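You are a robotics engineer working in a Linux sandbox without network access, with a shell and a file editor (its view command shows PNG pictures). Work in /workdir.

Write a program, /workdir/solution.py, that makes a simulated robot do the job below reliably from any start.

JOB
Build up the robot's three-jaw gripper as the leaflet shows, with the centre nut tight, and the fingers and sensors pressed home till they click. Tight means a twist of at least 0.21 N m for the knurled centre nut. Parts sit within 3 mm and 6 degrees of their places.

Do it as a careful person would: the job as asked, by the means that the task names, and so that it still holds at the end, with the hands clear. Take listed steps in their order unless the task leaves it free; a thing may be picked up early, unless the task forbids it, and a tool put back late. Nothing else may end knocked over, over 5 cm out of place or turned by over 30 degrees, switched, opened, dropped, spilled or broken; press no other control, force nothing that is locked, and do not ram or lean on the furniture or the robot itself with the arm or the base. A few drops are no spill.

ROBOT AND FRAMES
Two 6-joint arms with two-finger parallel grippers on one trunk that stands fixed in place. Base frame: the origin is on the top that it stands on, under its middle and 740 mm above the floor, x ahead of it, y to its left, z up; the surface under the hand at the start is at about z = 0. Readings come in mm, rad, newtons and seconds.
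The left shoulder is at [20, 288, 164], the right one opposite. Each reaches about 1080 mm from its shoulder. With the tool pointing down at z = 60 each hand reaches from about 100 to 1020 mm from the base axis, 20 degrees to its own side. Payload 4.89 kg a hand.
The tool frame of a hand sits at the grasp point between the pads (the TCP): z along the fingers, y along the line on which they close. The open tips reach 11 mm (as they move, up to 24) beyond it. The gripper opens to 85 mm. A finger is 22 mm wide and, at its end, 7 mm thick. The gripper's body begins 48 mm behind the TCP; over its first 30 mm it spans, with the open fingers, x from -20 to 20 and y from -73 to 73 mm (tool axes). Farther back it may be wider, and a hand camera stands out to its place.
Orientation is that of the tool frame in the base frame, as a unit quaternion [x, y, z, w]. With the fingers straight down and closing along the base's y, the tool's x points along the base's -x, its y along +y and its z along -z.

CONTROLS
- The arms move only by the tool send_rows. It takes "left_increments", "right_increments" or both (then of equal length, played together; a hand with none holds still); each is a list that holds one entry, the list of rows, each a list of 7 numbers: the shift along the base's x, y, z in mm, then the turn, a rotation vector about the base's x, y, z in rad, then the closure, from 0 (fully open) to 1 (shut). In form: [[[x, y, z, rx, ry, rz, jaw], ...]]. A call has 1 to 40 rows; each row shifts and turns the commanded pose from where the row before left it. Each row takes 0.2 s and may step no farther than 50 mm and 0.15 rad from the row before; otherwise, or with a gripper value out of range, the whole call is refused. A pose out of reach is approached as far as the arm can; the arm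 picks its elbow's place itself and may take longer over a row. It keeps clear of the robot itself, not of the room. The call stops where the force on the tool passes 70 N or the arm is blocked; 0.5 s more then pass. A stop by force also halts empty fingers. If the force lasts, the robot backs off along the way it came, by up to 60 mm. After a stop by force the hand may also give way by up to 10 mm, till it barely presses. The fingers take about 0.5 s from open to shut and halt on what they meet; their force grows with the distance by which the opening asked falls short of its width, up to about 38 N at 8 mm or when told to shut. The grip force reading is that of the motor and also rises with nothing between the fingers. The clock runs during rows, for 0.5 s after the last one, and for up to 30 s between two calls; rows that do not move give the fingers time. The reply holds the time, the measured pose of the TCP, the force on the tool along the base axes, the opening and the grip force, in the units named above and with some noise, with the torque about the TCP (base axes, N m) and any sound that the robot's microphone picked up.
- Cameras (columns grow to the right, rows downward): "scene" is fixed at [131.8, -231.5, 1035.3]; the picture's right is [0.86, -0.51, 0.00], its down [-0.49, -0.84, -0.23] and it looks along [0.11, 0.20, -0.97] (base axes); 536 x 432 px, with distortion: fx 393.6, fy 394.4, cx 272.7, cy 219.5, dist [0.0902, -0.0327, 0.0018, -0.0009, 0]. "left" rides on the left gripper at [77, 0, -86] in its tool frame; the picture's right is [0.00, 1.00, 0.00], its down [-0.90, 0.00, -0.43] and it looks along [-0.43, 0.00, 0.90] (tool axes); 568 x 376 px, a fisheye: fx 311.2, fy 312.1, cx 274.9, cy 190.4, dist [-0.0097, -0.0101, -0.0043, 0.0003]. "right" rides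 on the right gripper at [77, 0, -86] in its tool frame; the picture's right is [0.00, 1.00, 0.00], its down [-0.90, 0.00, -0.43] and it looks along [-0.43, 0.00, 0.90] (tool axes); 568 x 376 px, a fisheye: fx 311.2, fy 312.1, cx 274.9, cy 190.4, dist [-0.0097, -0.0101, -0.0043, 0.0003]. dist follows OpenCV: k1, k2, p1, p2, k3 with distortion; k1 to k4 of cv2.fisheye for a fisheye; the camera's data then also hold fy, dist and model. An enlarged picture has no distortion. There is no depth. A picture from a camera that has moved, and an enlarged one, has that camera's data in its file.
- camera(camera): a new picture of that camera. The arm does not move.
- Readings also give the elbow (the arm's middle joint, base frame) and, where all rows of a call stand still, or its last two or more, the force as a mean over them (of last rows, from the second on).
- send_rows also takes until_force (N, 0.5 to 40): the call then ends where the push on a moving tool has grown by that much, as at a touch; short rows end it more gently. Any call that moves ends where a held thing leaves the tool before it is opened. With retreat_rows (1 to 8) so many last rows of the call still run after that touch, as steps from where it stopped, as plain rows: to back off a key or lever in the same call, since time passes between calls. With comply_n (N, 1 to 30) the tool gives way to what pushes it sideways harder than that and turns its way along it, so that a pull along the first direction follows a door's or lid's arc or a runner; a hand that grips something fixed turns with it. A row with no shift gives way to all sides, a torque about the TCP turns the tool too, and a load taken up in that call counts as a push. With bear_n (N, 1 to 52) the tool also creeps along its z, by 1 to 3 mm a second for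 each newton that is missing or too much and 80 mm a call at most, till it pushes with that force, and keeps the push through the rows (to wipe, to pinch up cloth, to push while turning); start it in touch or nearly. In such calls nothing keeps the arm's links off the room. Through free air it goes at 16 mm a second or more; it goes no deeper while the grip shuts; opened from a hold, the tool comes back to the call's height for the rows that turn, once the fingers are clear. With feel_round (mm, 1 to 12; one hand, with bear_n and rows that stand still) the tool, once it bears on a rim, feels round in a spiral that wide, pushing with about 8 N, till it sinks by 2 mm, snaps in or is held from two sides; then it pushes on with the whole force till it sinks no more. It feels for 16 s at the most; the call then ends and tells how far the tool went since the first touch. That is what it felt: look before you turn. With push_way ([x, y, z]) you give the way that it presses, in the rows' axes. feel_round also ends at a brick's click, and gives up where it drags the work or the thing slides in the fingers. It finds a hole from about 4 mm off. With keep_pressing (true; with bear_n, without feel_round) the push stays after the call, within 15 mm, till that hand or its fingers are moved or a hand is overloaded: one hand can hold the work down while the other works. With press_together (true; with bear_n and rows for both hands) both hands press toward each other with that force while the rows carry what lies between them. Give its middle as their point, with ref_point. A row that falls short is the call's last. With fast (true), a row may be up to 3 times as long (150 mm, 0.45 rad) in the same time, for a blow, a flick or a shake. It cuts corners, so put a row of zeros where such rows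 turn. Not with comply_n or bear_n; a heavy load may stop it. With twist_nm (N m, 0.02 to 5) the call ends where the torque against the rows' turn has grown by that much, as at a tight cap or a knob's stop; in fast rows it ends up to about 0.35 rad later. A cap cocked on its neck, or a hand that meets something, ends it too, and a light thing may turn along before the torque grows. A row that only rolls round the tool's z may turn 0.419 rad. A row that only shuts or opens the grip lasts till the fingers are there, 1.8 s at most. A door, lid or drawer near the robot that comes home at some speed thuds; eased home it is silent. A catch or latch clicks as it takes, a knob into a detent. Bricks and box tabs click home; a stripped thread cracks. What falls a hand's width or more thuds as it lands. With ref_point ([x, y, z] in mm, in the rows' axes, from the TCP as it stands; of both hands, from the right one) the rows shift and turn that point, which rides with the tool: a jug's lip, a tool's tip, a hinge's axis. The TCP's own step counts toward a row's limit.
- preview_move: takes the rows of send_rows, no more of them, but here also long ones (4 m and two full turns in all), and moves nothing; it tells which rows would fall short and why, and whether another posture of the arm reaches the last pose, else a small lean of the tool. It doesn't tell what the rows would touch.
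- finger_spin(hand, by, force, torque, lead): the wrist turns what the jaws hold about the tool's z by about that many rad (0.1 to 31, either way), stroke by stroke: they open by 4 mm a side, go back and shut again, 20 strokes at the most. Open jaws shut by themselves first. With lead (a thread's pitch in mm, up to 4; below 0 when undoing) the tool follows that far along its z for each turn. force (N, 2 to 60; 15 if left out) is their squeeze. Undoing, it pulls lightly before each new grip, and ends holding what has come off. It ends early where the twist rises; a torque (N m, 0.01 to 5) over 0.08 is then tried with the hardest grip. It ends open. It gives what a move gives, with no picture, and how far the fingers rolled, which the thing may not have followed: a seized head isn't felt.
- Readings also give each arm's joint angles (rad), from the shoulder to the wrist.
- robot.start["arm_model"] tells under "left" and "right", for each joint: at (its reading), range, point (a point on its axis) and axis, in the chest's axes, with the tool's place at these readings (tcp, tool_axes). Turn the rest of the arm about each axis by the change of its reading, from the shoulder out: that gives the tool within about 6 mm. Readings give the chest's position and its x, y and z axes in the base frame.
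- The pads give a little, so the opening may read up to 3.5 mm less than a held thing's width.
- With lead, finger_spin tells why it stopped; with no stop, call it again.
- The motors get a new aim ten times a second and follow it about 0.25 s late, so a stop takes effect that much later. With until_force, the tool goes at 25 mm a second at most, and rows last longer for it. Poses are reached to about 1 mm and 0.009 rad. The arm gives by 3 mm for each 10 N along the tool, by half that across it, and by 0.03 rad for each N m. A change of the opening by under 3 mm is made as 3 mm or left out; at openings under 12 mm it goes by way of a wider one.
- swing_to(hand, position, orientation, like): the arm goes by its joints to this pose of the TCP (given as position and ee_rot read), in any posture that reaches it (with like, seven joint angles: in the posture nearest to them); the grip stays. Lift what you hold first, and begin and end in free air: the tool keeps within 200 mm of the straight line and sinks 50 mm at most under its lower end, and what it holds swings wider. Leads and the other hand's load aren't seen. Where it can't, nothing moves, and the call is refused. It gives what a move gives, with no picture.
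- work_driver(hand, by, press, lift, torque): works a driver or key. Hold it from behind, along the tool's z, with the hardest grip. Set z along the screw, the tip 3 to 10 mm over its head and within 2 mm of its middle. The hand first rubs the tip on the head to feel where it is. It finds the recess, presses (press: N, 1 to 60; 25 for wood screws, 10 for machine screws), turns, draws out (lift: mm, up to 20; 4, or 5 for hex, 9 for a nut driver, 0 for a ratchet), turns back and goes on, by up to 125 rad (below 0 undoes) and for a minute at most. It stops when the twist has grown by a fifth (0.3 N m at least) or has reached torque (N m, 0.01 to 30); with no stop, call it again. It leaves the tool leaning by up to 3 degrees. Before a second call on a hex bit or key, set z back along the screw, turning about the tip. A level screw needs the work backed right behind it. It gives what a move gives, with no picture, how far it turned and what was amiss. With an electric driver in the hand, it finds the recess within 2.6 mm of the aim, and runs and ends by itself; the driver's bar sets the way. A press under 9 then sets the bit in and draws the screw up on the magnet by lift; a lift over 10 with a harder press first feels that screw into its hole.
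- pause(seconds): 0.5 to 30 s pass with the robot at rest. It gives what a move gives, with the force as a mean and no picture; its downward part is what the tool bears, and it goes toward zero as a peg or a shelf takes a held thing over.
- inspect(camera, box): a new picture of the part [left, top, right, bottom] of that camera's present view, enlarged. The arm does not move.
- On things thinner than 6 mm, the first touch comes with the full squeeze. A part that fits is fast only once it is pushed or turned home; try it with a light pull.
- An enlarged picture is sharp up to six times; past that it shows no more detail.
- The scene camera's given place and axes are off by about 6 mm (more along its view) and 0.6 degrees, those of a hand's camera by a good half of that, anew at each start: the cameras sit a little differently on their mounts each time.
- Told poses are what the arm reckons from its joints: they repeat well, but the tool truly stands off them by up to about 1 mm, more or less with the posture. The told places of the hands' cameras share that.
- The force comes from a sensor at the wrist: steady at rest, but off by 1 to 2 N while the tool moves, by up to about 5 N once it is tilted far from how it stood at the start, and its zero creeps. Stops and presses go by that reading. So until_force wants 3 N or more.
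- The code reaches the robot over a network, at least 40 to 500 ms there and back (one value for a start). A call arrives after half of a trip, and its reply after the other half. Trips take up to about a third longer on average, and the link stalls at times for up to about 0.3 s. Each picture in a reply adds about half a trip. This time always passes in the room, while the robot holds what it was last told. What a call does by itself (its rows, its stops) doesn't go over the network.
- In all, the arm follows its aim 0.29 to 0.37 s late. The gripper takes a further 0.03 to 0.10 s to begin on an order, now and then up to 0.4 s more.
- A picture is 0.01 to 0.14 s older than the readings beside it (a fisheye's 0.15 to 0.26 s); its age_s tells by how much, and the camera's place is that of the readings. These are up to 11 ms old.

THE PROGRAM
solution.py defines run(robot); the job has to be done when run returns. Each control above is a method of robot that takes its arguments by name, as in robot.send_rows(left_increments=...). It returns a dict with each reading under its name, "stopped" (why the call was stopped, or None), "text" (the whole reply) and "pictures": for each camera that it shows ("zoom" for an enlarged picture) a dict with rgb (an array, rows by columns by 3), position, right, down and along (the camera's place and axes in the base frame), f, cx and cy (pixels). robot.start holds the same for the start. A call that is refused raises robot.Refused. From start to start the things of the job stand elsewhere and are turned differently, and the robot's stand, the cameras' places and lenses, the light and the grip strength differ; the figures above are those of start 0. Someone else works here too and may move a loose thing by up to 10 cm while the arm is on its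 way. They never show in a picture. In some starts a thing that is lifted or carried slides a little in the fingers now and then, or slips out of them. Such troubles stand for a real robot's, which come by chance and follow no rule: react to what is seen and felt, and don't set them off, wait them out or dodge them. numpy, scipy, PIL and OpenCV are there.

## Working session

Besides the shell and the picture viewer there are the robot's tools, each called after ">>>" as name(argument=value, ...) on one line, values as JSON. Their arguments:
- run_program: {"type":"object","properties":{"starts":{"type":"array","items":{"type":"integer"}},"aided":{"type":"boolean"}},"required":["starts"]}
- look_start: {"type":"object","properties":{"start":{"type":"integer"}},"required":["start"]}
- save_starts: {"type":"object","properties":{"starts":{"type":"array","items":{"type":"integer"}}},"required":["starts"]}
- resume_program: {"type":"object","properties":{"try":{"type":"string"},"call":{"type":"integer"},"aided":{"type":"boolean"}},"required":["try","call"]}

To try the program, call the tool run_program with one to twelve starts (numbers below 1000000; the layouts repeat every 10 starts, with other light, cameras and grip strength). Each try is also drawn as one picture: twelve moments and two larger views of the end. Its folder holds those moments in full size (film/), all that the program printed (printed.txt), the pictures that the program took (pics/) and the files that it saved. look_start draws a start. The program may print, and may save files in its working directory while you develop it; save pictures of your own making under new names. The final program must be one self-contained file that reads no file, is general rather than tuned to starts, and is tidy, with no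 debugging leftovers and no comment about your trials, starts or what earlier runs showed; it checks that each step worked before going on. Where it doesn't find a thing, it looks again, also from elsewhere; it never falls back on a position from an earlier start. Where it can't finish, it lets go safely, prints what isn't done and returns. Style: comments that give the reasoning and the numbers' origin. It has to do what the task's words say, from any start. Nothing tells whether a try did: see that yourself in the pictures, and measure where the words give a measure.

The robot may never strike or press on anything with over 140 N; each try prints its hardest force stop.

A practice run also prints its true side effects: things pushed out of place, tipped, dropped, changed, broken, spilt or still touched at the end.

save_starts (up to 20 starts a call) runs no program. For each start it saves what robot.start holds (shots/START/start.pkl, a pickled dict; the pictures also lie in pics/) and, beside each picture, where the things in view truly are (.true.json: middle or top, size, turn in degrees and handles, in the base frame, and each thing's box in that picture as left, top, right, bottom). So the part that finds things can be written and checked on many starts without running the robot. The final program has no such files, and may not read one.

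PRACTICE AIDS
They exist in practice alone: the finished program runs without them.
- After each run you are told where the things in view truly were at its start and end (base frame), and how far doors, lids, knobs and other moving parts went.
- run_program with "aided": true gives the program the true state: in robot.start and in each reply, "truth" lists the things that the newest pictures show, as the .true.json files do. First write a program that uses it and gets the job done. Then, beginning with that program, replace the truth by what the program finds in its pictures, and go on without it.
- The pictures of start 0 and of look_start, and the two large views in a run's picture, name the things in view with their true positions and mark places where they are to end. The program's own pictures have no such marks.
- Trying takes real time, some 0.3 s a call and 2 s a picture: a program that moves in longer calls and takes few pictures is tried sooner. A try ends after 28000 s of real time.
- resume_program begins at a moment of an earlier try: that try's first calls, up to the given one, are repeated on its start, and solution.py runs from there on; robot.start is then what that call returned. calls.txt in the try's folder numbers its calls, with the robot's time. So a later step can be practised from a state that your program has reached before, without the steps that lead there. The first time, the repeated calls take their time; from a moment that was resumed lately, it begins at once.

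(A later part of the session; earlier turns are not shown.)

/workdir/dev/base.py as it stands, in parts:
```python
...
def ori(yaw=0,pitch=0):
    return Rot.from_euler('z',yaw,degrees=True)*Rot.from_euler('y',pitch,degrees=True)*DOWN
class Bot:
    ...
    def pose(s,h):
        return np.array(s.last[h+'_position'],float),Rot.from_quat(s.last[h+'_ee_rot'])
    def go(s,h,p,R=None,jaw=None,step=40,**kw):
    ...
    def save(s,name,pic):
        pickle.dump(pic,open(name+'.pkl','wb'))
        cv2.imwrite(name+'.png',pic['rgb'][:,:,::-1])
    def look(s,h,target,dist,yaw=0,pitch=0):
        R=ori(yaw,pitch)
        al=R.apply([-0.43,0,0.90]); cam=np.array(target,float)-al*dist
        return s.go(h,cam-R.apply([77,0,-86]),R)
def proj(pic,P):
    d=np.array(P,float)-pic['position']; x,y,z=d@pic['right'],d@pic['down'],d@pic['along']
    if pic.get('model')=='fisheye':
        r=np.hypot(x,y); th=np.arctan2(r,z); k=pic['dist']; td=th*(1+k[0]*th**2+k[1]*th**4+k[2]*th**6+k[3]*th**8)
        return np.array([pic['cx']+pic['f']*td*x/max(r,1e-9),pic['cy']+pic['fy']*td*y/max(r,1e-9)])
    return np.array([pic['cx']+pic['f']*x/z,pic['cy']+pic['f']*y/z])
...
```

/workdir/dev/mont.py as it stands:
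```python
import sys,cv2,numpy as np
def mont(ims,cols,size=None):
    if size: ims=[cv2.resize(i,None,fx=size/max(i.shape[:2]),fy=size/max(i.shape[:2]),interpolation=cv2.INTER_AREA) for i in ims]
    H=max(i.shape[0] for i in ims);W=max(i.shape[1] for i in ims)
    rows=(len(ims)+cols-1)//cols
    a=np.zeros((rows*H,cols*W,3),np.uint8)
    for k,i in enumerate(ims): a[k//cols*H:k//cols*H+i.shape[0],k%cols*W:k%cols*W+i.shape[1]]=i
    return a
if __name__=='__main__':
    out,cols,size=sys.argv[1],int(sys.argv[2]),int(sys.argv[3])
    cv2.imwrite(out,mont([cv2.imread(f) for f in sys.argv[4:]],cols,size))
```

```bash
cd /workdir; cut -c1-330 runs/004_start0/printed.txt | head -80; cd runs/004_start0;  python3 ../../dev/mont.py ../../v/a.png 4 450 park*.png
```

```text
{'stopped': None, 'text': 'right hand would fall short: row 2, 3 (row 2: the arm would meet the other arm; short by 117.0 mm and 0.314 rad; no clear posture reaches the last pose from here)', 'right hand would fall short': 'row 2, 3 (row 2: the arm would meet the other arm; short by 117.0 mm and 0.314 rad; no clear posture reach
PARK [380, 330, 450] [379.7, 329.8, 450.1] [-0.141, -0.396, 0.0, 1.614, 1.218, 1.569, -0.141] [-102.0, 390.0, 556.0]
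[93, 305] 106 right hand would fall short: row 2, 3 (row 2: the arm would meet the other arm; short by 146.0 mm and 0.419 rad; no clear posture reaches the last pose from here)
[93, 305] 90 right hand would fall short: row 2, 3 (row 2: the arm would meet the other arm; short by 153.0 mm and 0.332 rad; no clear posture reaches the last pose from here)
[93, 305] 45 right hand would fall short: row 2, 3 (row 2: the arm would meet the other arm; short by 156.0 mm and 0.0 rad; no clear posture reaches the last pose from here)
[90, 261] 101 right hand would fall short: row 2, 3 (row 2: the arm would meet the other arm; short by 110.0 mm and 0.314 rad; no clear posture reaches the last pose from here)
[90, 261] 90 right hand would fall short: row 2, 3 (row 2: the arm would meet the other arm; short by 117.0 mm and 0.279 rad; no clear posture reaches the last pose from here)
[90, 261] 45 right hand would fall short: row 2, 3 (row 2: the arm would meet the other arm; short by 126.0 mm and 0.0 rad; no clear posture reaches the last pose from here)
[189, 329] 145 right hand would fall short: row 2, 3 (row 2: the arm would meet the other arm; short by 56.0 mm and 0.279 rad; no clear posture reaches the last pose from here; it does with the tool turned by [-0.087, 0.524, 0.0] rad about the base axes)
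[189, 329] 90 right hand would fall short: row 2, 3 (row 2: the arm would meet the other arm; short by 94.0 mm and 0.209 rad; no clear posture reaches the last pose from here)
[189, 329] 45 right hand would fall short: row 2, 3 (row 2: the arm would meet the other arm; short by 66.0 mm and 0.0 rad; no clear posture reaches the last pose from here; it does with the tool turned by [0.0, 0.524, 0.0] rad about the base axes)
[154, 318] 133 right hand would fall short: row 2, 3 (row 2: the arm would meet the other arm; short by 97.0 mm and 0.419 rad; no clear posture reaches the last pose from here)
[154, 318] 90 right hand would fall short: row 2, 3 (row 2: the arm would meet the other arm; short by 122.0 mm and 0.262 rad; no clear posture reaches the last pose from here)
[154, 318] 45 right hand would fall short: row 2, 3 (row 2: the arm would meet the other arm; short by 121.0 mm and 0.0 rad; no clear posture reaches the last pose from here)
[241, 327] 153 every row is in reach
[241, 327] 90 every row is in reach
[241, 327] 45 right hand would fall short: row 3 (row 3: the arm would meet the other arm; short by 3.0 mm and 0.0 rad; no clear posture reaches the last pose from here; it does with the tool turned by [-0.262, 0.0, 0.0] rad about the base axes)
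[80, 137] 94 every row is in reach
[80, 137] 90 every row is in reach
[80, 137] 45 right hand would fall short: row 2 (row 2: the arm would meet the other arm; short by 5.0 mm and 0.0 rad; another posture of the arm reaches the last pose)
PARK [330, 150, 600] [330.6, 150.3, 600.0] [0.431, -0.094, 0.0, 0.958, 0.866, 1.58, 0.084] [20.9, 429.9, 586.8]
[93, 305] 106 right hand would fall short: row 2, 3 (row 2: the arm would meet the other arm; short by 83.0 mm and 0.244 rad; no clear posture reaches the last pose from here)
[93, 305] 90 right hand would fall short: row 2, 3 (row 2: the arm would meet the other arm; short by 87.0 mm and 0.192 rad; no clear posture reaches the last pose from here)
[93, 305] 45 right hand would fall short: row 2, 3 (row 2: the arm would meet the other arm; short by 83.0 mm and 0.0 rad; no clear posture reaches the last pose from here)
[90, 261] 101 right hand would fall short: row 2, 3 (row 2: the arm would meet the other arm; short by 53.0 mm and 0.157 rad; no clear posture reaches the last pose from here)
[90, 261] 90 right hand would fall short: row 2, 3 (row 2: the arm would meet the other arm; short by 60.0 mm and 0.14 rad; no clear posture reaches the last pose from here)
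[90, 261] 45 right hand would fall short: row 2, 3 (row 2: the arm would meet the other arm; short by 65.0 mm and 0.0 rad; no clear posture reaches the last pose from here)
[189, 329] 145 every row is in reach
[189, 329] 90 every row is in reach
[189, 329] 45 right hand would fall short: row 3 (row 3: the arm would meet the other arm; short by 90.0 mm and 0.0 rad; another posture of the arm reaches the last pose)
[154, 318] 133 right hand would fall short: row 3 (row 3: the arm would meet the other arm; short by 63.0 mm and 0.0 rad; no clear posture reaches the last pose from here; it does with the tool turned by [-0.175, 0.192, 0.0] rad about the base axes)
[154, 318] 90 right hand would fall short: row 3 (row 3: the arm would meet the other arm; short by 100.0 mm and 0.0 rad; no clear posture reaches the last pose from here; it does with the tool turned by [0.0, 0.524, 0.0] rad about the base axes)
[154, 318] 45 right hand would fall short: row 2, 3 (row 2: the arm would meet the other arm; short by 23.0 mm and 0.0 rad; no clear posture reaches the last pose from here)
[241, 327] 153 every row is in reach
[241, 327] 90 every row is in reach
[241, 327] 45 every row is in reach
[80, 137] 94 every row is in reach
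[80, 137] 90 every row is in reach
[80, 137] 45 every row is in reach
PARK [200, 150, 650] [199.3, 149.7, 650.0] [0.635, -0.159, 0.0, 0.822, 0.658, 1.566, -0.063] [0.9, 453.9, 584.0]
[93, 305] 106 right hand would fall short: row 2, 3 (row 2: the arm would meet the other arm; short by 46.0 mm and 0.14 rad; no clear posture reaches the last pose from here)
[93, 305] 90 right hand would fall short: row 2, 3 (row 2: the arm would meet the other arm; short by 52.0 mm and 0.122 rad; no clear posture reaches the last pose from here)
[93, 305] 45 right hand would fall short: row 2, 3 (row 2: the arm would meet the other arm; short by 45.0 mm and 0.0 rad; no clear posture reaches the last pose from here)
[90, 261] 101 right hand would fall short: row 2, 3 (row 2: the arm would meet the other arm; short by 20.0 mm and 0.052 rad; no clear posture reaches the last pose from here; it does with the tool turned by [0.297, 0.436, 0.0] rad about the base axes)
[90, 261] 90 right hand would fall short: row 2, 3 (row 2: the arm would meet the other arm; short by 29.0 mm and 0.07 rad; no clear posture reaches the last pose from here; it does with the tool turned by [0.367, 0.367, 0.0] rad about the base axes)
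[90, 261] 45 right hand would fall short: row 2, 3 (row 2: the arm would meet the other arm; short by 33.0 mm and 0.0 rad; no clear posture reaches the last pose from here)
[189, 329] 145 every row is in reach
[189, 329] 90 every row is in reach
[189, 329] 45 right hand would fall short: row 3 (row 3: the arm would meet the other arm; short by 68.0 mm and 0.0 rad; another posture of the arm reaches the last pose)
[154, 318] 133 every row is in reach
[154, 318] 90 right hand would fall short: row 3 (row 3: the arm would meet the other arm; short by 95.0 mm and 0.0 rad; no clear posture reaches the last pose from here; it does with the tool turned by [0.0, 0.524, 0.0] rad about the base axes)
[154, 318] 45 right hand would fall short: row 2, 3 (row 2: the arm would meet the other arm; short by 19.0 mm and 0.0 rad; no clear posture reaches the last pose from here)
[241, 327] 153 every row is in reach
[241, 327] 90 every row is in reach
[241, 327] 45 every row is in reach
[80, 137] 94 every row is in reach
[80, 137] 90 every row is in reach
[80, 137] 45 every row is in reach
PARK [250, 650, 400] [250.2, 649.4, 399.2] [-1.346, -0.522, 0.0, 1.812, 1.295, 1.569, -0.129] [19.8, 212.1, 532.8]
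[93, 305] 106 right hand would fall short: row 2, 3 (row 2: the arm would meet the other arm; short by 259.0 mm and 0.75 rad; no clear posture reaches the last pose from here; it does with the tool turned by [0.506, 0.14, 0.0] rad about the base axes)
[93, 305] 90 right hand would fall short: row 2, 3 (row 2: the arm would meet the other arm; short by 259.0 mm and 0.541 rad; no clear posture reaches the last pose from here; it does with the tool turned by [0.262, 0.0, 0.0] rad about the base axes)
[93, 305] 45 right hand would fall short: row 2, 3 (row 2: the arm would meet the other arm; short by 259.0 mm and 0.0 rad; no clear posture reaches the last pose from here)
[90, 261] 101 right hand would fall short: row 2, 3 (row 2: the arm would meet the other arm; short by 224.0 mm and 0.646 rad; no clear posture reaches the last pose from here; it does with the tool turned by [0.052, -0.262, 0.0] rad about the base axes)
[90, 261] 90 right hand would fall short: row 2, 3 (row 2: the arm would meet the other arm; short by 224.0 mm and 0.524 rad; no clear posture reaches the last pose from here; it does with the tool turned by [0.0, -0.262, 0.0] rad about the base axes)
[90, 261] 45 right hand would fall short: row 2, 3 (row 2: the arm would meet the other arm; short by 224.0 mm and 0.0 rad; no clear posture reaches the last pose from here; it does with the tool turned by [0.262, 0.0, 0.0] rad about the base axes)
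[189, 329] 145 right hand would fall short: row 2, 3 (row 2: the arm would meet the other arm; short by 228.0 mm and 1.134 rad; no clear posture reaches the last pose from here)
[189, 329] 90 right hand would fall short: row 2, 3 (row 2: the arm would meet the other arm; short by 228.0 mm and 0.524 rad; no clear posture reaches the last pose from here)
[189, 329] 45 right hand would fall short: row 2, 3 (row 2: the arm would meet the other arm; short by 228.0 mm and 0.0 rad; no clear posture reaches the last pose from here)
[154, 318] 133 right hand would fall short: row 2, 3 (row 2: the arm would meet the other arm; short by 236.0 mm and 1.03 rad; no clear posture reaches the last pose from here)
[154, 318] 90 right hand would fall short: row 2, 3 (row 2: the arm would meet the other arm; short by 237.0 mm and 0.524 rad; no clear posture reaches the last pose from here)
[154, 318] 45 right hand would fall short: row 2, 3 (row 2: the arm would meet the other arm; short by 237.0 mm and 0.0 rad; no clear posture reaches the last pose from here)
[241, 327] 153 right hand would fall short: row 2, 3 (row 2: the arm would meet the other arm; short by 198.0 mm and 1.117 rad; no clear posture reaches the last pose from here)
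[241, 327] 90 right hand would fall short: row 2, 3 (row 2: the arm would meet the other arm; short by 199.0 mm and 0.471 rad; no clear posture reaches the last pose from here)
[241, 327] 45 right hand would fall short: row 2, 3 (row 2: the arm would meet the other arm; short by 199.0 mm and 0.0 rad; no clear posture reaches the last pose from here)
[80, 137] 94 right hand would fall short: row 2, 3 (row 2: the arm would meet the other arm; short by 111.0 mm and 0.349 rad; another posture of the arm reaches the last pose)
[80, 137] 90 right hand would fall short: row 2, 3 (row 2: the arm would meet the other arm; short by 111.0 mm and 0.332 rad; another posture of the arm reaches the last pose)
[80, 137] 45 right hand would fall short: row 2, 3 (row 2: the arm would meet the other arm; short by 111.0 mm and 0.0 rad; another posture of the arm reaches the last pose)
PARK [20, 720, 400] [19.5, 719.7, 400.2] [-2.162, -0.503, 0.0, 1.799, 1.293, 1.573, -0.065] [180.1, 253.9, 536.1]
[93, 305] 106 right hand would fall short: row 3 (row 3: the arm would meet the other arm; short by 79.0 mm and 0.0 rad; no clear posture reaches the last pose from here; it does with the tool turned by [0.122, 0.227, 0.0] rad about the base axes)
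[93, 305] 90 right hand would fall short: row 3 (row 3: the arm would meet the other arm; short by 78.0 mm and 0.0 rad; no clear posture reaches the last pose from here; it does with the tool turned by [0.192, 0.192, 0.0] rad about the base axes)
```

View /workdir/v/a.png

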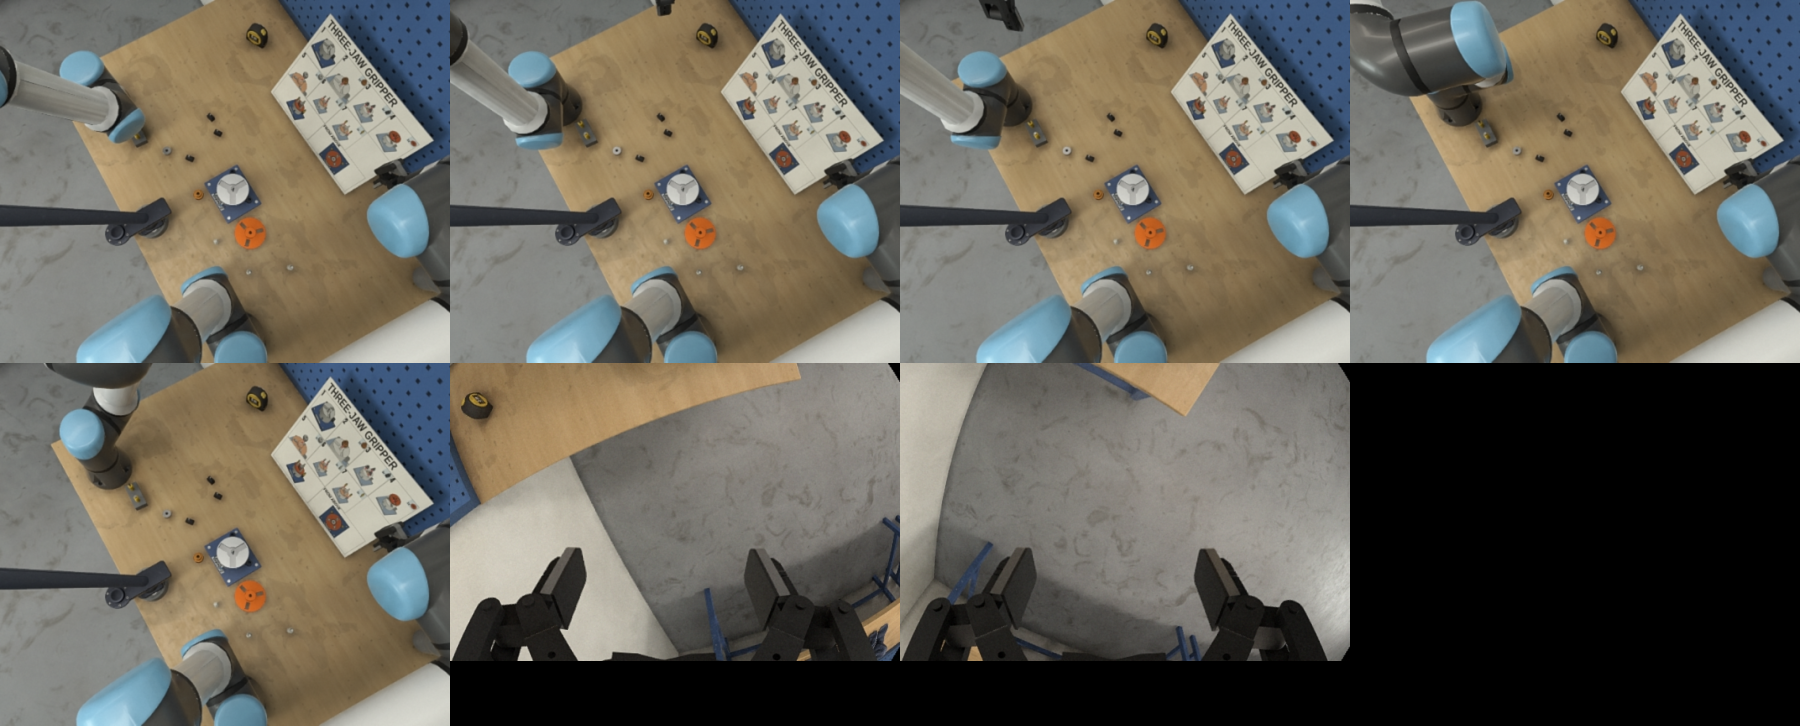

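```bash
cd /workdir; cat > dev/vis.py <<'EOF'
import numpy as np, cv2
from scipy.spatial.transform import Rotation

def frame(at=(0,0,0), turn=(0,0,0)):
    T=np.eye(4); T[:3,:3]=Rotation.from_rotvec(turn).as_matrix(); T[:3,3]=at; return T
def upright(at,yaw=0.0): return frame(at,(0,0,yaw))
inv=np.linalg.inv
def apply(T,p): return np.asarray(p,float)@T[:3,:3].T+T[:3,3]

class Shape:
    def __init__(s,pitch=1.0):
        s.pitch=pitch; s.cones=[]; s.boxes=[]; s.points=np.zeros((0,3)); s.ways=np.zeros((0,3))
    def _add(s,p,w):
        s.points=np.vstack([s.points,p]); s.ways=np.vstack([s.ways,w]); return s
    def _line(s,a,b):
        a,b=np.array(a,float),np.array(b,float); L=np.linalg.norm(b-a); n=max(1,int(L/s.pitch+.37))
        return a+np.outer((np.arange(n)+.5)/n,b-a),np.tile((b-a)/L,(n,1))
    def path(s,corners):
        for a,b in zip(corners[:-1],corners[1:]): s._add(*s._line(a,b))
        return s
    def arc(s,r,z,at=(0,0),start=0,end=2*np.pi):
        n=max(1,int(r*(end-start)/s.pitch+.37)); a=start+(np.arange(n)+.5)/n*(end-start)
        return s._add(np.c_[at[0]+r*np.cos(a),at[1]+r*np.sin(a),np.full(n,z)],np.c_[-np.sin(a),np.cos(a),0*a])
    def turned(s,profile,at=(0,0)):
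        for r,z in profile: s.arc(r,z,at)
        for (r0,z0),(r1,z1) in zip(profile[:-1],profile[1:]):
            if z1>z0+1e-6: s.cones.append((at[0],at[1],r0,z0,r1,z1))
        return s
    def block(s,lo,hi):
        s.boxes.append((np.array(lo,float),np.array(hi,float)))
        ring=[(lo[0],lo[1]),(hi[0],lo[1]),(hi[0],hi[1]),(lo[0],hi[1])]
        for z in (lo[2],hi[2]): s.path([(*c,z) for c in ring+ring[:1]])
        for c in ring: s.path([(*c,lo[2]),(*c,hi[2])])
        return s
    def edges(s,eye):
        P,W=[s.points],[s.ways]
        for x,y,r0,z0,r1,z1 in s.cones:
            c=(r0+(r1-r0)/(z1-z0)*(eye[2]-z0))/max(np.hypot(eye[0]-x,eye[1]-y),1e-6)
            if abs(c)<1 and z1-z0>2.6:
                for sg in (-1,1):
                    a=np.arctan2(eye[1]-y,eye[0]-x)+sg*np.arccos(c); u,v=np.cos(a),np.sin(a)
                    p,w=s._line((x+r0*u,y+r0*v,z0),(x+r1*u,y+r1*v,z1)); P.append(p); W.append(w)
        return np.vstack(P),np.vstack(W)
    def hides(s,P,eye,skin=0.08):
        D=eye-P; D=np.where(np.abs(D)<1e-9,1e-9,D); hid=np.zeros(len(P),bool)
        for lo,hi in s.boxes:
            a,b=(lo+skin-P)/D,(hi-skin-P)/D
            hid|=np.maximum(np.minimum(a,b).max(1),0)<np.minimum(np.maximum(a,b).min(1),1)
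        for x,y,r0,z0,r1,z1 in s.cones:
            a,b=(z0+skin-P[:,2])/D[:,2],(z1-skin-P[:,2])/D[:,2]
            t0,t1=np.maximum(np.minimum(a,b),0),np.minimum(np.maximum(a,b),1)
            k=(r1-r0)/(z1-z0); u,v=P[:,0]-x,P[:,1]-y; r=r0-skin+k*(P[:,2]-z0); dr=k*D[:,2]
            A=D[:,0]**2+D[:,1]**2-dr**2; B=u*D[:,0]+v*D[:,1]-r*dr; C=u*u+v*v-r*r
            t=np.array([t0,t1,np.clip(-B/np.maximum(A,1e-9),t0,t1)])
            hid|=(t0<t1)&((A*t*t+2*B*t+C).min(0)<0)
        return hid

def campose(pic):
    T=np.eye(4); M=np.c_[pic['right'],pic['down'],pic['along']]
    T[:3,:3]=Rotation.from_matrix(M).as_matrix(); T[:3,3]=pic['position']; return T
def project(pic,C,P):
    q=apply(inv(C),P); return q[...,:2]/q[...,2:]*pic['f']+[pic['cx'],pic['cy']]
def prep(pic):
    if 'im' not in pic:
        pic['im']=cv2.GaussianBlur(np.sqrt(pic['rgb'].astype(np.float32)+4)*20,(0,0),0.8)
    return pic['im']
def nearest_edges(im,uv,n,reach):
    s=np.arange(-np.ceil(reach)-2,np.ceil(reach)+2.1,1.0); t=np.c_[-n[:,1],n[:,0]]
    prof=0
    for o in (-2,0,2):
        g=(uv[:,None]+o*t[:,None]+s[None,:,None]*n[:,None]).astype(np.float32)
        prof=prof+cv2.remap(im,g[...,0],g[...,1],cv2.INTER_LINEAR,borderMode=cv2.BORDER_REPLICATE)/3
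    g=np.linalg.norm(prof[:,2:]-prof[:,:-2],axis=2)/2; s=s[2:-2]
    l,m,r=g[:,:-2],g[:,1:-1],g[:,2:]
    sc=np.where((m>=l)&(m>r),m/(m+6)*np.exp(-.5*(s/reach*1.2)**2),0); k=sc.argmax(1); i=np.arange(len(k))
    l,m,r=l[i,k],m[i,k],r[i,k]
    return s[k]+np.clip(.5*(l-r)/np.minimum(l-2*m+r,-1e-6),-.5,.5),np.where(sc[i,k]>0,m,0)
def draw(pic,uv,ok=None,im=None,scale=1):
    if im is None: im=cv2.resize(np.ascontiguousarray(pic['rgb'][:,:,::-1]),None,fx=scale,fy=scale)
    for i,p in enumerate(uv):
        c=(0,255,0) if ok is None or ok[i] else (0,0,255)
        cv2.circle(im,(int(round((p[0]*scale+(scale-1)/2)*16)),int(round((p[1]*scale+(scale-1)/2)*16))),12,c,-1,cv2.LINE_AA,4)
    return im
EOF
cat > dev/tri.py <<'EOF'
import pickle,numpy as np,sys
sys.path.insert(0,'dev')
from vis import *
from scipy.optimize import least_squares
L=lambda n:pickle.load(open(f'runs/003_start0/{n}.pkl','rb'))
V=dict(t=(L('body_top'),568,0),a=(L('body_a'),0,568),b=(L('body_b'),568,568),c=(L('body_c'),1136,568))
obs={'stud':dict(t=(928,289),a=(381,943),b=(853,841),c=(1420,971)),
'c1':dict(t=(890,446),a=(331,1033),b=(1047,829),c=(1613,883)),
'c2':dict(t=(950,447),a=(392,1032),b=(1046,763),c=(1618,849)),
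'c3':dict(t=(1043,184),a=(524,778),b=(720,648),c=(1275,778)),
'c4':dict(t=(1073,236),a=(551,833),b=(787,611),c=(1323,757)),
'c5':dict(t=(799,182),a=(229,775),b=(737,921),c=(1310,929)),
'c6':dict(t=(769,234),a=(197,830),b=(795,949),c=(1367,937)),
'lugL':dict(t=(1083,385),b=(978,570),c=(1575,676)),
'lugR':dict(t=(749,383),a=(177,957),b=(956,948)),
'p1':dict(t=(696,114),a=(103,601),b=(644,936)),
'p2':dict(t=(695,460),a=(131,965),b=(1032,936)),
}
def tri(D):
    out={};res=[]
    for k,o in obs.items():
        A=np.zeros((3,3));b=np.zeros(3)
        for v,uv in o.items():
            p,ox,oy=V[v];C=campose(p)@D
            d=C[:3,:3]@[(uv[0]-ox-p['cx'])/p['f'],(uv[1]-oy-p['cy'])/p['f'],1];d/=np.linalg.norm(d)
            M=np.eye(3)-np.outer(d,d);A+=M;b+=M@C[:3,3]
        X=np.linalg.solve(A,b);out[k]=X
        for v,uv in o.items():
            p,ox,oy=V[v];res+=list(project(p,campose(p)@D,X)-[uv[0]-ox,uv[1]-oy])
    return out,np.array(res)
r=least_squares(lambda x:np.r_[tri(frame(x[:3],x[3:]))[1],x[:3]/3,x[3:]/.005],np.zeros(6))
print(r.x,np.std(r.fun))
for k,v in tri(frame(r.x[:3],r.x[3:]))[0].items(): print(k,v.round(1))
EOF
python3 dev/tri.py
```

```text
[-0.39757075  4.00107643  4.68607815  0.01325061  0.01150211 -0.01306152] 3.1881790778781105
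stud [259.8 -51.1  92.8]
c1 [304.7 -58.7  66.3]
c2 [303.2 -42.3  66.8]
c3 [230.6 -17.1  67.5]
c4 [243.7  -9.   68.4]
c5 [231.  -84.7  67.6]
c6 [245.4 -92.9  66.2]
lugL [287.1  -1.7  54.4]
lugR [288.1 -99.9  53.6]
p1 [ 197.7 -121.2   15.5]
p2 [ 320.2 -122.9    7.4]
```

```bash
cd /workdir; cat dev/base.py > solution.py; cat >> solution.py <<'EOF'
def shot(b,h,name,P,size):
    p,R=b.pose(h); d=R.inv().apply(np.array(P)-p)-[77,0,-86]
    s=dict(b.r.start['pictures'][h]); s.update(position=np.zeros(3),right=np.array([0,1,0.]),down=np.array([-.9026,0,-.4305]),along=np.array([-.4305,0,.9026]))
    c=proj(s,d); w=max(94,size*311/np.linalg.norm(d))
    b.last=b.r.pause(seconds=0.5)
    r=b.r.inspect(camera=h,box=[int(max(0,c[0]-w/2)),int(max(0,c[1]-w/2)),int(min(568,c[0]+w/2)),int(min(376,c[1]+w/2))])
    p=r['pictures']['zoom']; p['tcp']=b.last[h+'_position']; p['quat']=b.last[h+'_ee_rot']; p['hand']=h; p['aim']=P; p['q']=b.last[h+'_joint angles']; p['opening']=b.last[h+'_opening']
    b.save(name,p)
def run(robot):
    b=Bot(robot)
    C=np.array([260,-51,60])
    for h,yaws in (('left',(-150,-90,-30,30,90)),('right',(150,90,30,-30,-90))):
        home=b.pose(h)
        b.go(h,[330,-51,300],ori(yaws[0]))
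        for k,y in enumerate(yaws):
            b.look(h,C,210,y,0); shot(b,h,f'body_{h}{k}',C,135)
        for k,(y,p,d) in enumerate([(yaws[2],25,230),(yaws[2],-25,210),(yaws[1],-25,210),(yaws[2],0,330)]):
            b.look(h,C,d,y,p); shot(b,h,f'body_{h}{k+5}',C,135)
        parts=dict(jaw=[331,210,16],ring=[165,2,11],nut=[148,178,9]) if h=='right' else dict(cover=[243,-184,9],finger=[139,-154,22])
        sg=1 if h=='right' else -1
        for n,P in parts.items():
            b.go(h,[P[0],P[1],170],ori(-30*sg))
            for k,(y,p) in enumerate([(-20,0),(60,0),(140,0),(90,22),(100,-20)]):
                b.look(h,P,215,y*sg,p); shot(b,h,f'{n}{k}',P,110 if n=='cover' else 50)
        if h=='right':
            for k,(P,y,p) in enumerate([([150,170,120],110,-10),([200,250,120],160,-10),([100,170,100],90,-20),([170,215,170],135,0)]):
                b.go(h,P,ori(y,p)); shot(b,h,f'sensor{k}',[92,283,25],100)
            b.go(h,[400,-150,100],ori(0))
            for k,j in enumerate((0,.3,.5,.65,.8,.9,1)):
                b.go(h,[400,-150,100],ori(0),jaw=j); b.last=robot.pause(seconds=1)
                print(j,b.last[h+'_opening'],b.last[h+'_gripper_force'])
                shot(b,h,f'grip{k}',[400,-150,100],110 if k<2 else 80)
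                b.save(f'wide{k}',robot.camera(camera=h)['pictures'][h])
            r=b.go(h,[400,-150,35],ori(0)); r=b.go(h,[400,-150,15],ori(0),step=0.5,until_force=4); print(r['text'])
            r=robot.pause(seconds=1); print(r['right_position'],r['right_contact_force']); b.last=r
        p,R=b.pose(h); b.go(h,p+[0,0,120],jaw=0)
        b.go(h,*home)
EOF
```

```text
(no output)
```

>>> run_program(starts=[0])

```text
start 0: the program ran to its end; ended at 241 s after 191 calls; force stops 0; side effects: none; picture: runs/005_start0/film.png
truly, at the start (base frame, mm): bronze wedge ring middle [165.0, 2.0, 11.0], turned -78.0 degrees; base jaw middle [200.0, 121.0, 16.0], turned -54.0 degrees; base jaw middle [323.0, 150.0, 16.0], turned -58.0 degrees; base jaw middle [331.0, 210.0, 16.0], turned -78.0 degrees; slotted cover middle [243.0, -184.0, 9.0], turned -107.0 degrees; knurled centre nut middle [148.0, 178.0, 9.0], turned -85.0 degrees; gripper finger middle [139.0, -154.0, 22.0], turned -117.0 degrees; gripper finger middle [180.0, -280.0, 22.0], turned -78.0 degrees; gripper finger middle [292.0, -330.0, 22.0], turned -73.0 degrees; jaw sensor middle [93.0, 305.0, 33.0], turned -94.0 degrees; jaw sensor middle [90.0, 261.0, 33.0], turned -94.0 degrees; leaflet middle [654.0, -20.0, 133.0], turned -89.0 degrees; lid middle [615.0, -550.0, 160.0], turned -90.0 degrees; tape measure middle [615.0, 380.0, 33.0], turned -65.0 degrees; travel mug middle [615.0, -550.0, 77.0], turned -90.0 degrees
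truly, at the end (base frame, mm): bronze wedge ring middle [165.0, 2.0, 11.0], turned -78.0 degrees; base jaw middle [200.0, 121.0, 16.0], turned -54.0 degrees; base jaw middle [323.0, 150.0, 16.0], turned -58.0 degrees; base jaw middle [331.0, 210.0, 16.0], turned -78.0 degrees; slotted cover middle [243.0, -184.0, 9.0], turned -107.0 degrees; knurled centre nut middle [148.0, 178.0, 9.0], turned -85.0 degrees; gripper finger middle [139.0, -154.0, 22.0], turned -117.0 degrees; gripper finger middle [180.0, -280.0, 22.0], turned -78.0 degrees; gripper finger middle [292.0, -330.0, 22.0], turned -73.0 degrees; jaw sensor middle [93.0, 305.0, 33.0], turned -94.0 degrees; jaw sensor middle [90.0, 261.0, 33.0], turned -94.0 degrees; leaflet middle [654.0, -20.0, 133.0], turned -89.0 degrees; lid middle [615.0, -550.0, 160.0], turned -90.0 degrees; tape measure middle [615.0, 380.0, 33.0], turned -65.0 degrees; travel mug middle [615.0, -550.0, 77.0], turned -90.0 degrees
0 85.1 0.1
0.3 59.9 0.1
0.5 42.2 0.1
0.65 30.0 0.1
0.8 17.0 0.1
0.9 8.5 0.0
1 0.0 27.6
STOP stopped in row 26 (right hand): the force on the tool changed by as much as was asked; the commanded pose now lies on the row's line, as far along as the tool got
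t: 235.0
left_position: [545.5, 134.0, 315.0]
left_ee_rot: [0.001, 1.0, -0.001, 0.0]
left_contact_force: [0.5, -0.3, 0.8]
left_moment: [0.06, 0.08, 0.0]
left_opening: 85.1
left_gripper_force: 0.0
left_joint angles: [0.291, 0.133, 0.0, 1.51, 1.642, 1.569, 0.29]
left_elbow: [112.0, 397.1, 584.9]
right_position: [399.9, -150.3, 23.8]
right_ee_rot: [0.001, 1.0, 0.001, -0.001]
right_contact_force: [0.7, 0.4, 1.9]
right_moment: [-0.04, 0.08, 0.0]
right_opening: 0.0
right_gripper_force: 27.7
right_joint angles: [0.356, 0.19, 0.0, 2.316, 2.505, 1.569, 0.356]
right_elbow: [133.0, -386.0, 580.8]
right joints allow a turn about the tool's z of: [2.618, -3.316]
chest position: [-0.2, -0.1, 164.0]
chest axes: [[1.0, 0.0, 0.0], [0.0, 1.0, 0.0], [0.0, 0.0, 1.0]]
stopped in row 26 (right hand): the force on the tool changed by as much as was asked; the commanded pose now lies on the row's line, as far along as the tool got
[399.9, -150.3, 23.8] [0.5, 0.3, 2.0]
```

```bash
cd /workdir; cut -c1-330 runs/005_start0/printed.txt | head -80; cd runs/005_start0;  python3 ../../dev/mont.py ../../v/a.png 10 190 body*.png jaw?.png ring?.png nut?.png cover?.png finger?.png sensor?.png; python3 ../../dev/mont.py ../../v/b.png 4 450 grip{0,2,4,6}.png wide{0,2,4,6}.png
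```

```text
0 85.1 0.1
0.3 59.9 0.1
0.5 42.2 0.1
0.65 30.0 0.1
0.8 17.0 0.1
0.9 8.5 0.0
1 0.0 27.6
STOP stopped in row 26 (right hand): the force on the tool changed by as much as was asked; the commanded pose now lies on the row's line, as far along as the tool got
t: 235.0
left_position: [545.5, 134.0, 315.0]
left_ee_rot: [0.001, 1.0, -0.001, 0.0]
left_contact_force: [0.5, -0.3, 0.8]
left_moment: [0.06, 0.08, 0.0]
left_opening: 85.1
left_gripper_force: 0.0
left_joint angles: [0.291, 0.133, 0.0, 1.51, 1.642, 1.569, 0.29]
left_elbow: [112.0, 397.1, 584.9]
right_position: [399.9, -150.3, 23.8]
right_ee_rot: [0.001, 1.0, 0.001, -0.001]
right_contact_force: [0.7, 0.4, 1.9]
right_moment: [-0.04, 0.08, 0.0]
right_opening: 0.0
right_gripper_force: 27.7
right_joint angles: [0.356, 0.19, 0.0, 2.316, 2.505, 1.569, 0.356]
right_elbow: [133.0, -386.0, 580.8]
right joints allow a turn about the tool's z of: [2.618, -3.316]
chest position: [-0.2, -0.1, 164.0]
chest axes: [[1.0, 0.0, 0.0], [0.0, 1.0, 0.0], [0.0, 0.0, 1.0]]
stopped in row 26 (right hand): the force on the tool changed by as much as was asked; the commanded pose now lies on the row's line, as far along as the tool got
[399.9, -150.3, 23.8] [0.5, 0.3, 2.0]
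```

View /workdir/v/a.png

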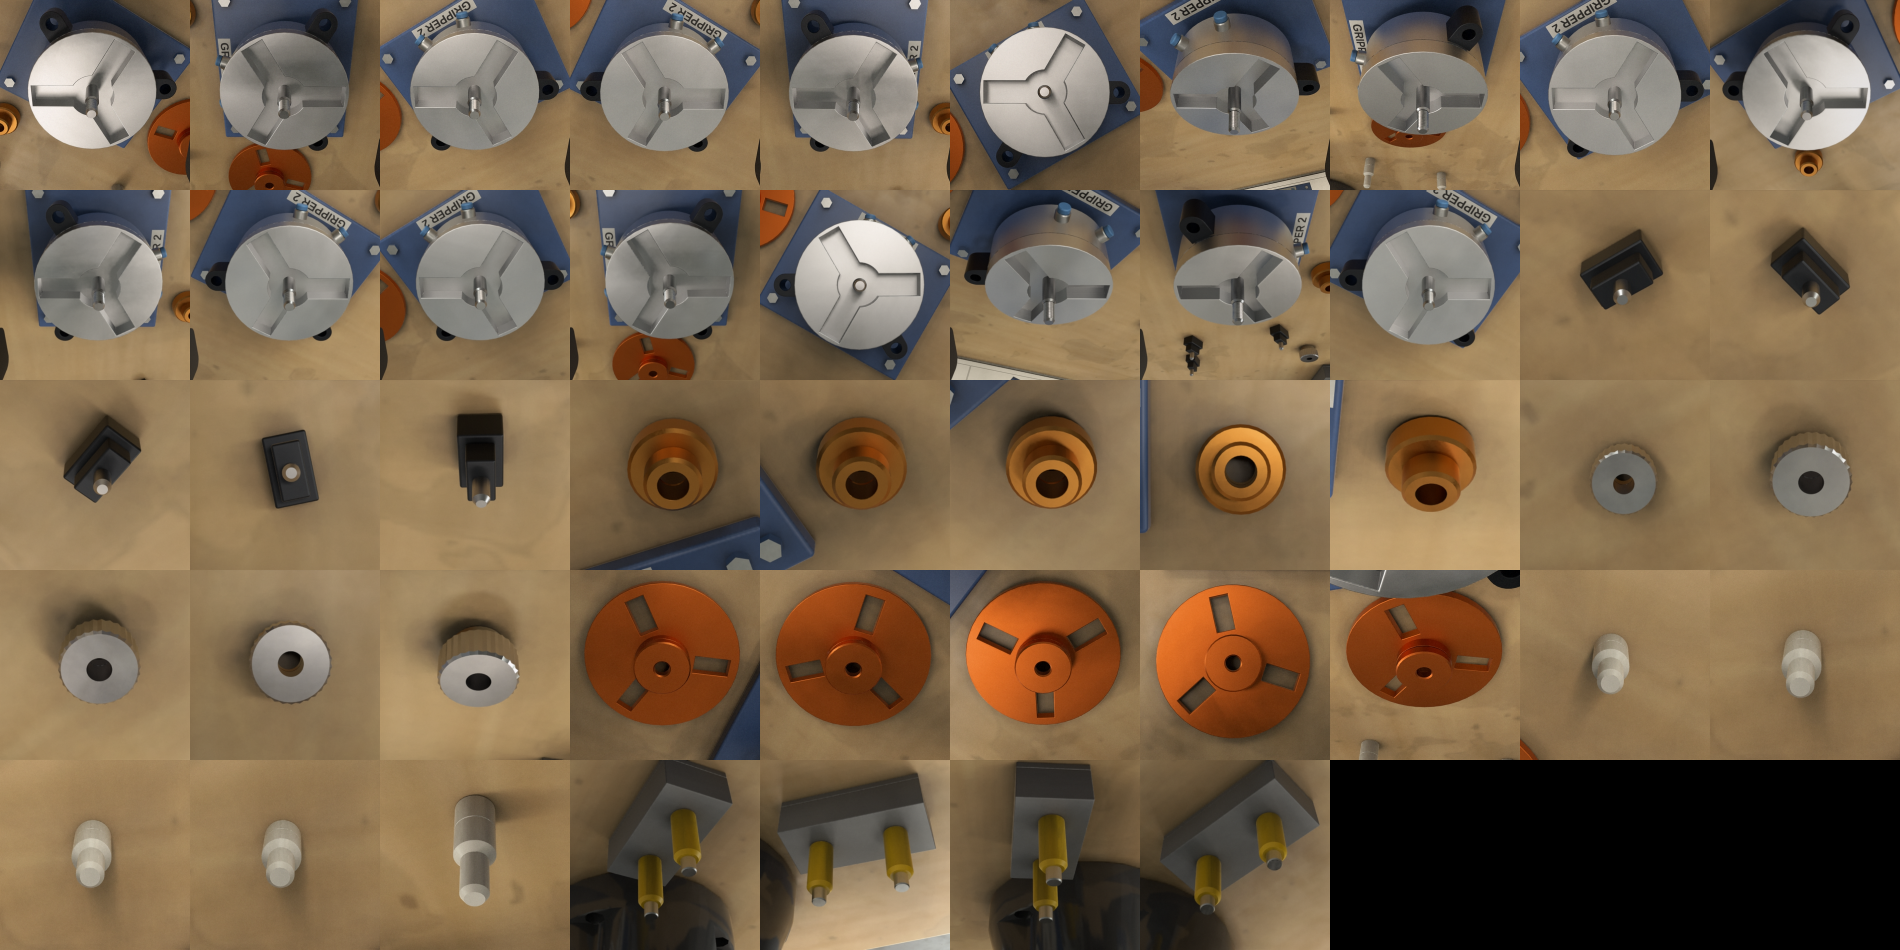

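View /workdir/v/b.png

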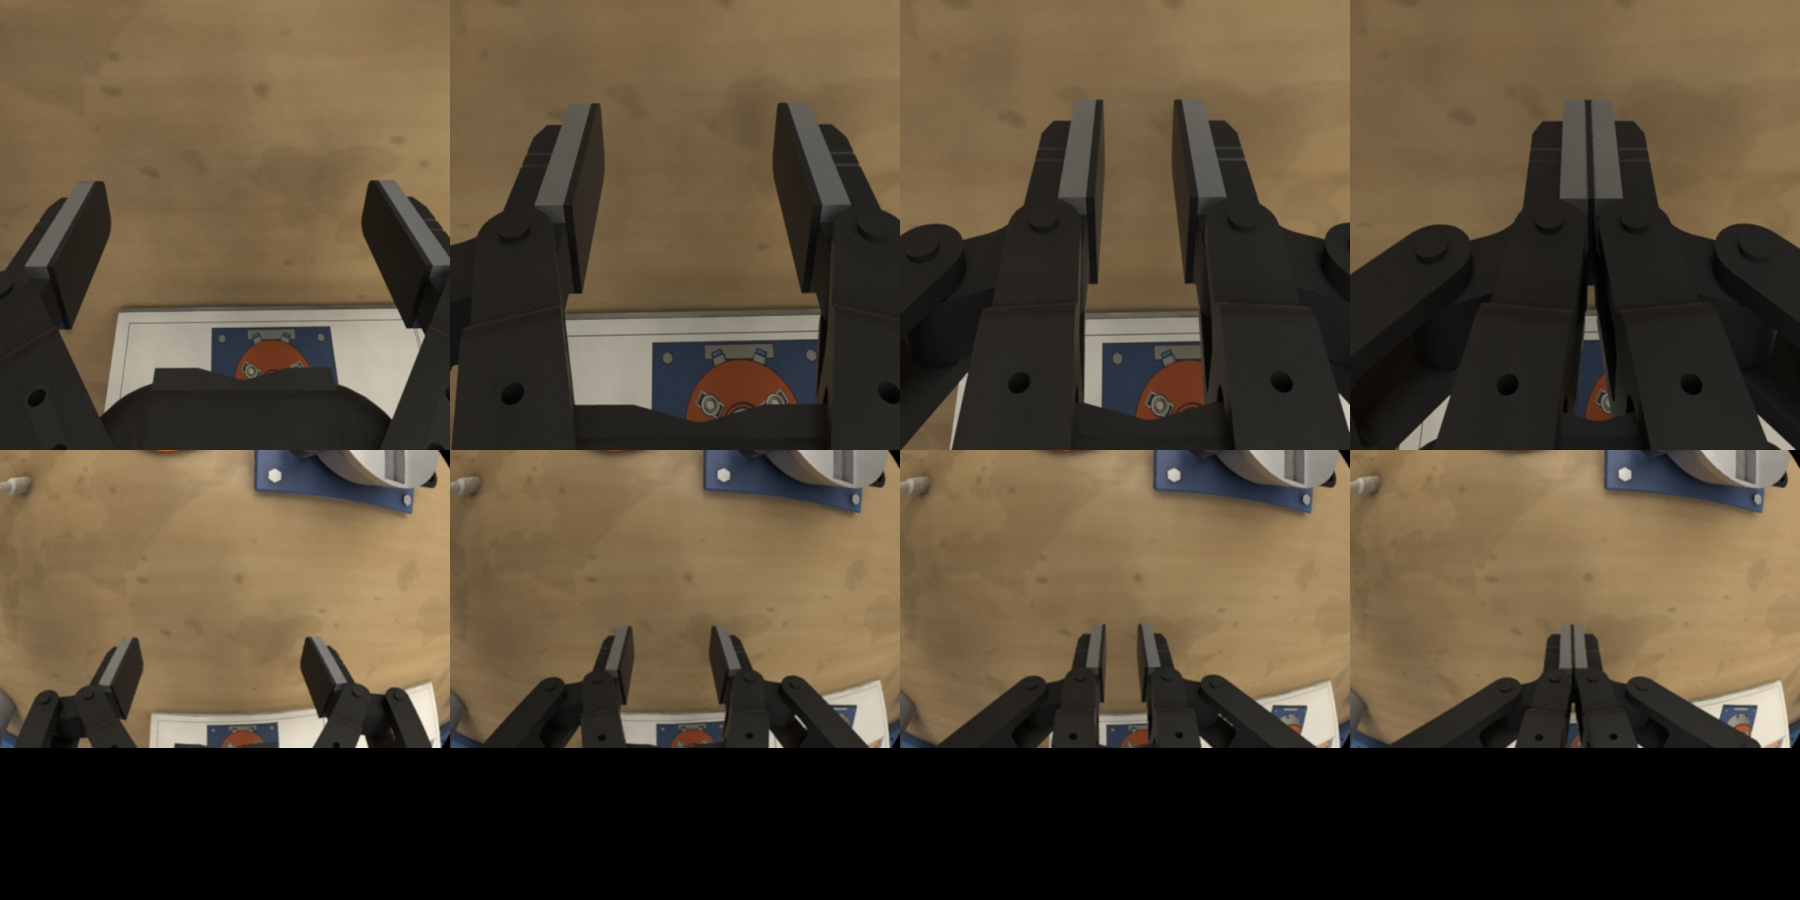

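```bash
cd /workdir; cat > dev/dims.py <<'EOF'
import pickle,numpy as np,sys,glob,json
sys.path.insert(0,'dev')
from vis import *
from mont import mont
def rz(a): return np.array([[np.cos(a),-np.sin(a)],[np.sin(a),np.cos(a)]])
def bundle(pics,make,dims,pose,mount,free_mount=False,reaches=(14,10,7,5,4,3,3,2,2),out='v/a.png',sig=.5,zfix=False,show=None,cols=4,size=450):
    names=list(dims); nd=len(names); nv=len(pics)
    x=np.r_[[dims[k] for k in names],pose,mount,np.zeros(3*nv)]; x0=x.copy()
    pr=np.r_[[1.5]*nd,20,20,1e-3 if zfix else 20,1,([4]*3+[.008]*3) if free_mount else [1e-5]*6,[sig]*(3*nv)]
    def unpack(x): return make(dict(zip(names,x[:nd]))),upright(x[nd:nd+3],x[nd+3]),frame(x[nd+4:nd+7],x[nd+7:nd+10]),x[nd+10:].reshape(-1,3)
    def view(u,i):
        sh,T,D,o=u; C=campose(pics[i])@D; C[:3,3]+=o[i]; C=inv(T)@C
        P,W=sh.edges(C[:3,3]); return sh,C,P,W
    for it,reach in enumerate(reaches):
        u=unpack(x); S=[]
        for i,p in enumerate(pics):
            sh,C,P,W=view(u,i); uv=project(p,C,P); t=project(p,C,P+W*.1)-uv; tl=np.linalg.norm(t,axis=1); t/=tl[:,None]; n=np.c_[t[:,1],-t[:,0]]
            ok=~sh.hides(P,C[:3,3])&(uv.min(1)>5)&(uv[:,0]<p['rgb'].shape[1]-5)&(uv[:,1]<p['rgb'].shape[0]-5)
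            d,g=nearest_edges(prep(p),uv[ok],n[ok],reach); S.append((ok,uv,n,d,g))
        J=[]
        for k in range(len(x)):
            y=x.copy(); y[k]+=1e-6; uu=unpack(y) if k<nd else (u[0],upright(y[nd:nd+3],y[nd+3]),frame(y[nd+4:nd+7],y[nd+7:nd+10]),y[nd+10:].reshape(-1,3)); col=[]
            for i,p in enumerate(pics):
                ok,uv,n,d,g=S[i]; sh,C,P,W=view(uu,i); col.append(((project(p,C,P)-uv)*n).sum(1)[ok]/1e-6)
            J.append(np.concatenate(col))
        J=np.array(J).T; d=np.concatenate([s[3] for s in S]); g=np.concatenate([s[4] for s in S]); dx=np.zeros(len(x))
        pp=pr.copy()
        if it<2: pp[:nd]=.01
        for _ in range(8):
            w=g**2/(g**2+16)/(1+((d-J@dx)/(reach/3))**2)**2/4
            dx=np.linalg.solve(J.T@(J*w[:,None])+np.diag(pp**-2),J.T@(w*d)-(x-x0)/pp**2)
        x+=dx
    print({k:round(float(v),2) for k,v in zip(names,x)}); print('pose',x[nd:nd+4].round(3),'mount',x[nd+4:nd+10].round(4)); print(x[nd+10:].reshape(-1,3).round(2).tolist(), 'med',np.median(abs(d)))
    ims=[draw(p,s[1][s[0]],(abs(s[3])<1.2)&(s[4]>2)) for p,s in zip(pics,S)]
    if show: ims=[ims[i] for i in show]
    if out: cv2.imwrite(out,mont(ims,cols,size))
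    return dict(zip(names,x)),x[nd:nd+4],x[nd+4:nd+10],ims
def body(d):
    s=Shape(1.3); s.arc(d['R'],0); s.cones.append((0,0,d['R'],-50,d['R'],0))
    s.turned([(d['r1'],0),(d['r1'],d['z1'])]); s.points=s.points[~((s.points[:,2]==0)&(np.hypot(*s.points[:,:2].T)<8))] if 0 else s.points
    s.cones.append((0,0,d['r2'],d['z1'],d['r2'],d['z3']-1.5)); s.arc(d['r3'],d['z3'])
    for k in range(3):
        a=k*2*np.pi/3; M=rz(a); x0=np.sqrt(d['rp']**2-d['w']**2)
        s.path([(*(M@c),0) for c in [(x0,-d['w']),(d['L'],-d['w']),(d['L'],d['w']),(x0,d['w'])]])
        s.arc(d['rp'],0,start=a+.58,end=a+2.094-.58)
    for sg in (-1,1):
        a=sg*np.radians(d['la']); c=rz(a)@[d['lr'],0]
        s.arc(d['lh'],d['lz'],c); s.arc(d['lo'],d['lz'],c,a-1.4,a+1.4)
    s.path([(x*d['px']+d['pc'],y*d['py'],d['pz']) for x,y in [(1,1),(1,-1),(-1,-1),(-1,1),(1,1)]])
    return s
L=lambda pat:[pickle.load(open(f,'rb')) for f in sorted(glob.glob(pat))]
if __name__=='__main__':
  D=dict(R=47.5,r1=5,z1=10,r2=4,r3=2.8,z3=26,rp=16.6,w=8.5,L=45,la=60,lr=56.5,lh=4.4,lz=-13,lo=9,px=60,py=72,pc=0,pz=-56)
  for h in ('left','right'):
    pics=L(f'runs/005_start0/body_{h}*.pkl')
    r=bundle(pics,body,D,[260,-51,67,0],np.zeros(6),True,reaches=(30,20,14,10,7,5,4,3,3,2,2),out=f'v/{h}.png',show=[0,2,5,7],cols=4,size=480)
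EOF
time python3 dev/dims.py
```

```text
{'R': 47.47, 'r1': 4.95, 'z1': 9.74, 'r2': 3.95, 'r3': 2.92, 'z3': 27.09, 'rp': 16.59, 'w': 8.63, 'L': 44.74, 'la': 60.0, 'lr': 57.55, 'lh': 4.29, 'lz': -13.78, 'lo': 8.82, 'px': 61.37, 'py': 74.27, 'pc': -0.07, 'pz': -58.64}
pose [ 2.59962e+02 -5.05430e+01  6.80160e+01 -2.00000e-03] mount [ 0.8738  3.0007 -0.5582  0.0054  0.0037 -0.004 ]
[[-0.16, 0.04, -0.0], [-0.29, 0.26, 0.09], [-0.01, -0.02, -0.04], [-0.11, 0.02, -0.05], [-0.13, -0.12, 0.3], [0.02, -0.12, 0.17], [0.06, 0.0, -0.05], [0.19, 0.04, -0.08], [0.43, -0.11, -0.35]] med 0.22984106838703156
{'R': 47.74, 'r1': 4.93, 'z1': 9.64, 'r2': 3.94, 'r3': 2.95, 'z3': 27.2, 'rp': 16.64, 'w': 8.64, 'L': 44.91, 'la': 59.99, 'lr': 57.82, 'lh': 4.27, 'lz': -13.96, 'lo': 8.8, 'px': 61.65, 'py': 74.61, 'pc': -0.11, 'pz': -59.07}
pose [ 2.59697e+02 -5.02730e+01  6.78480e+01 -1.00000e-03] mount [-2.4208e+00  7.8980e-01 -1.4180e+00 -4.0000e-03  1.9000e-03  1.7000e-03]
[[-0.22, 0.06, -0.05], [0.1, -0.09, -0.02], [0.01, -0.02, 0.2], [-0.2, -0.09, -0.09], [0.08, 0.08, 0.11], [-0.15, 0.06, 0.18], [0.02, -0.02, 0.1], [0.07, -0.26, 0.09], [0.29, 0.29, -0.52]] med 0.2540004849433899
real	0m12.028s
user	0m11.109s
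sys	0m0.252s
```

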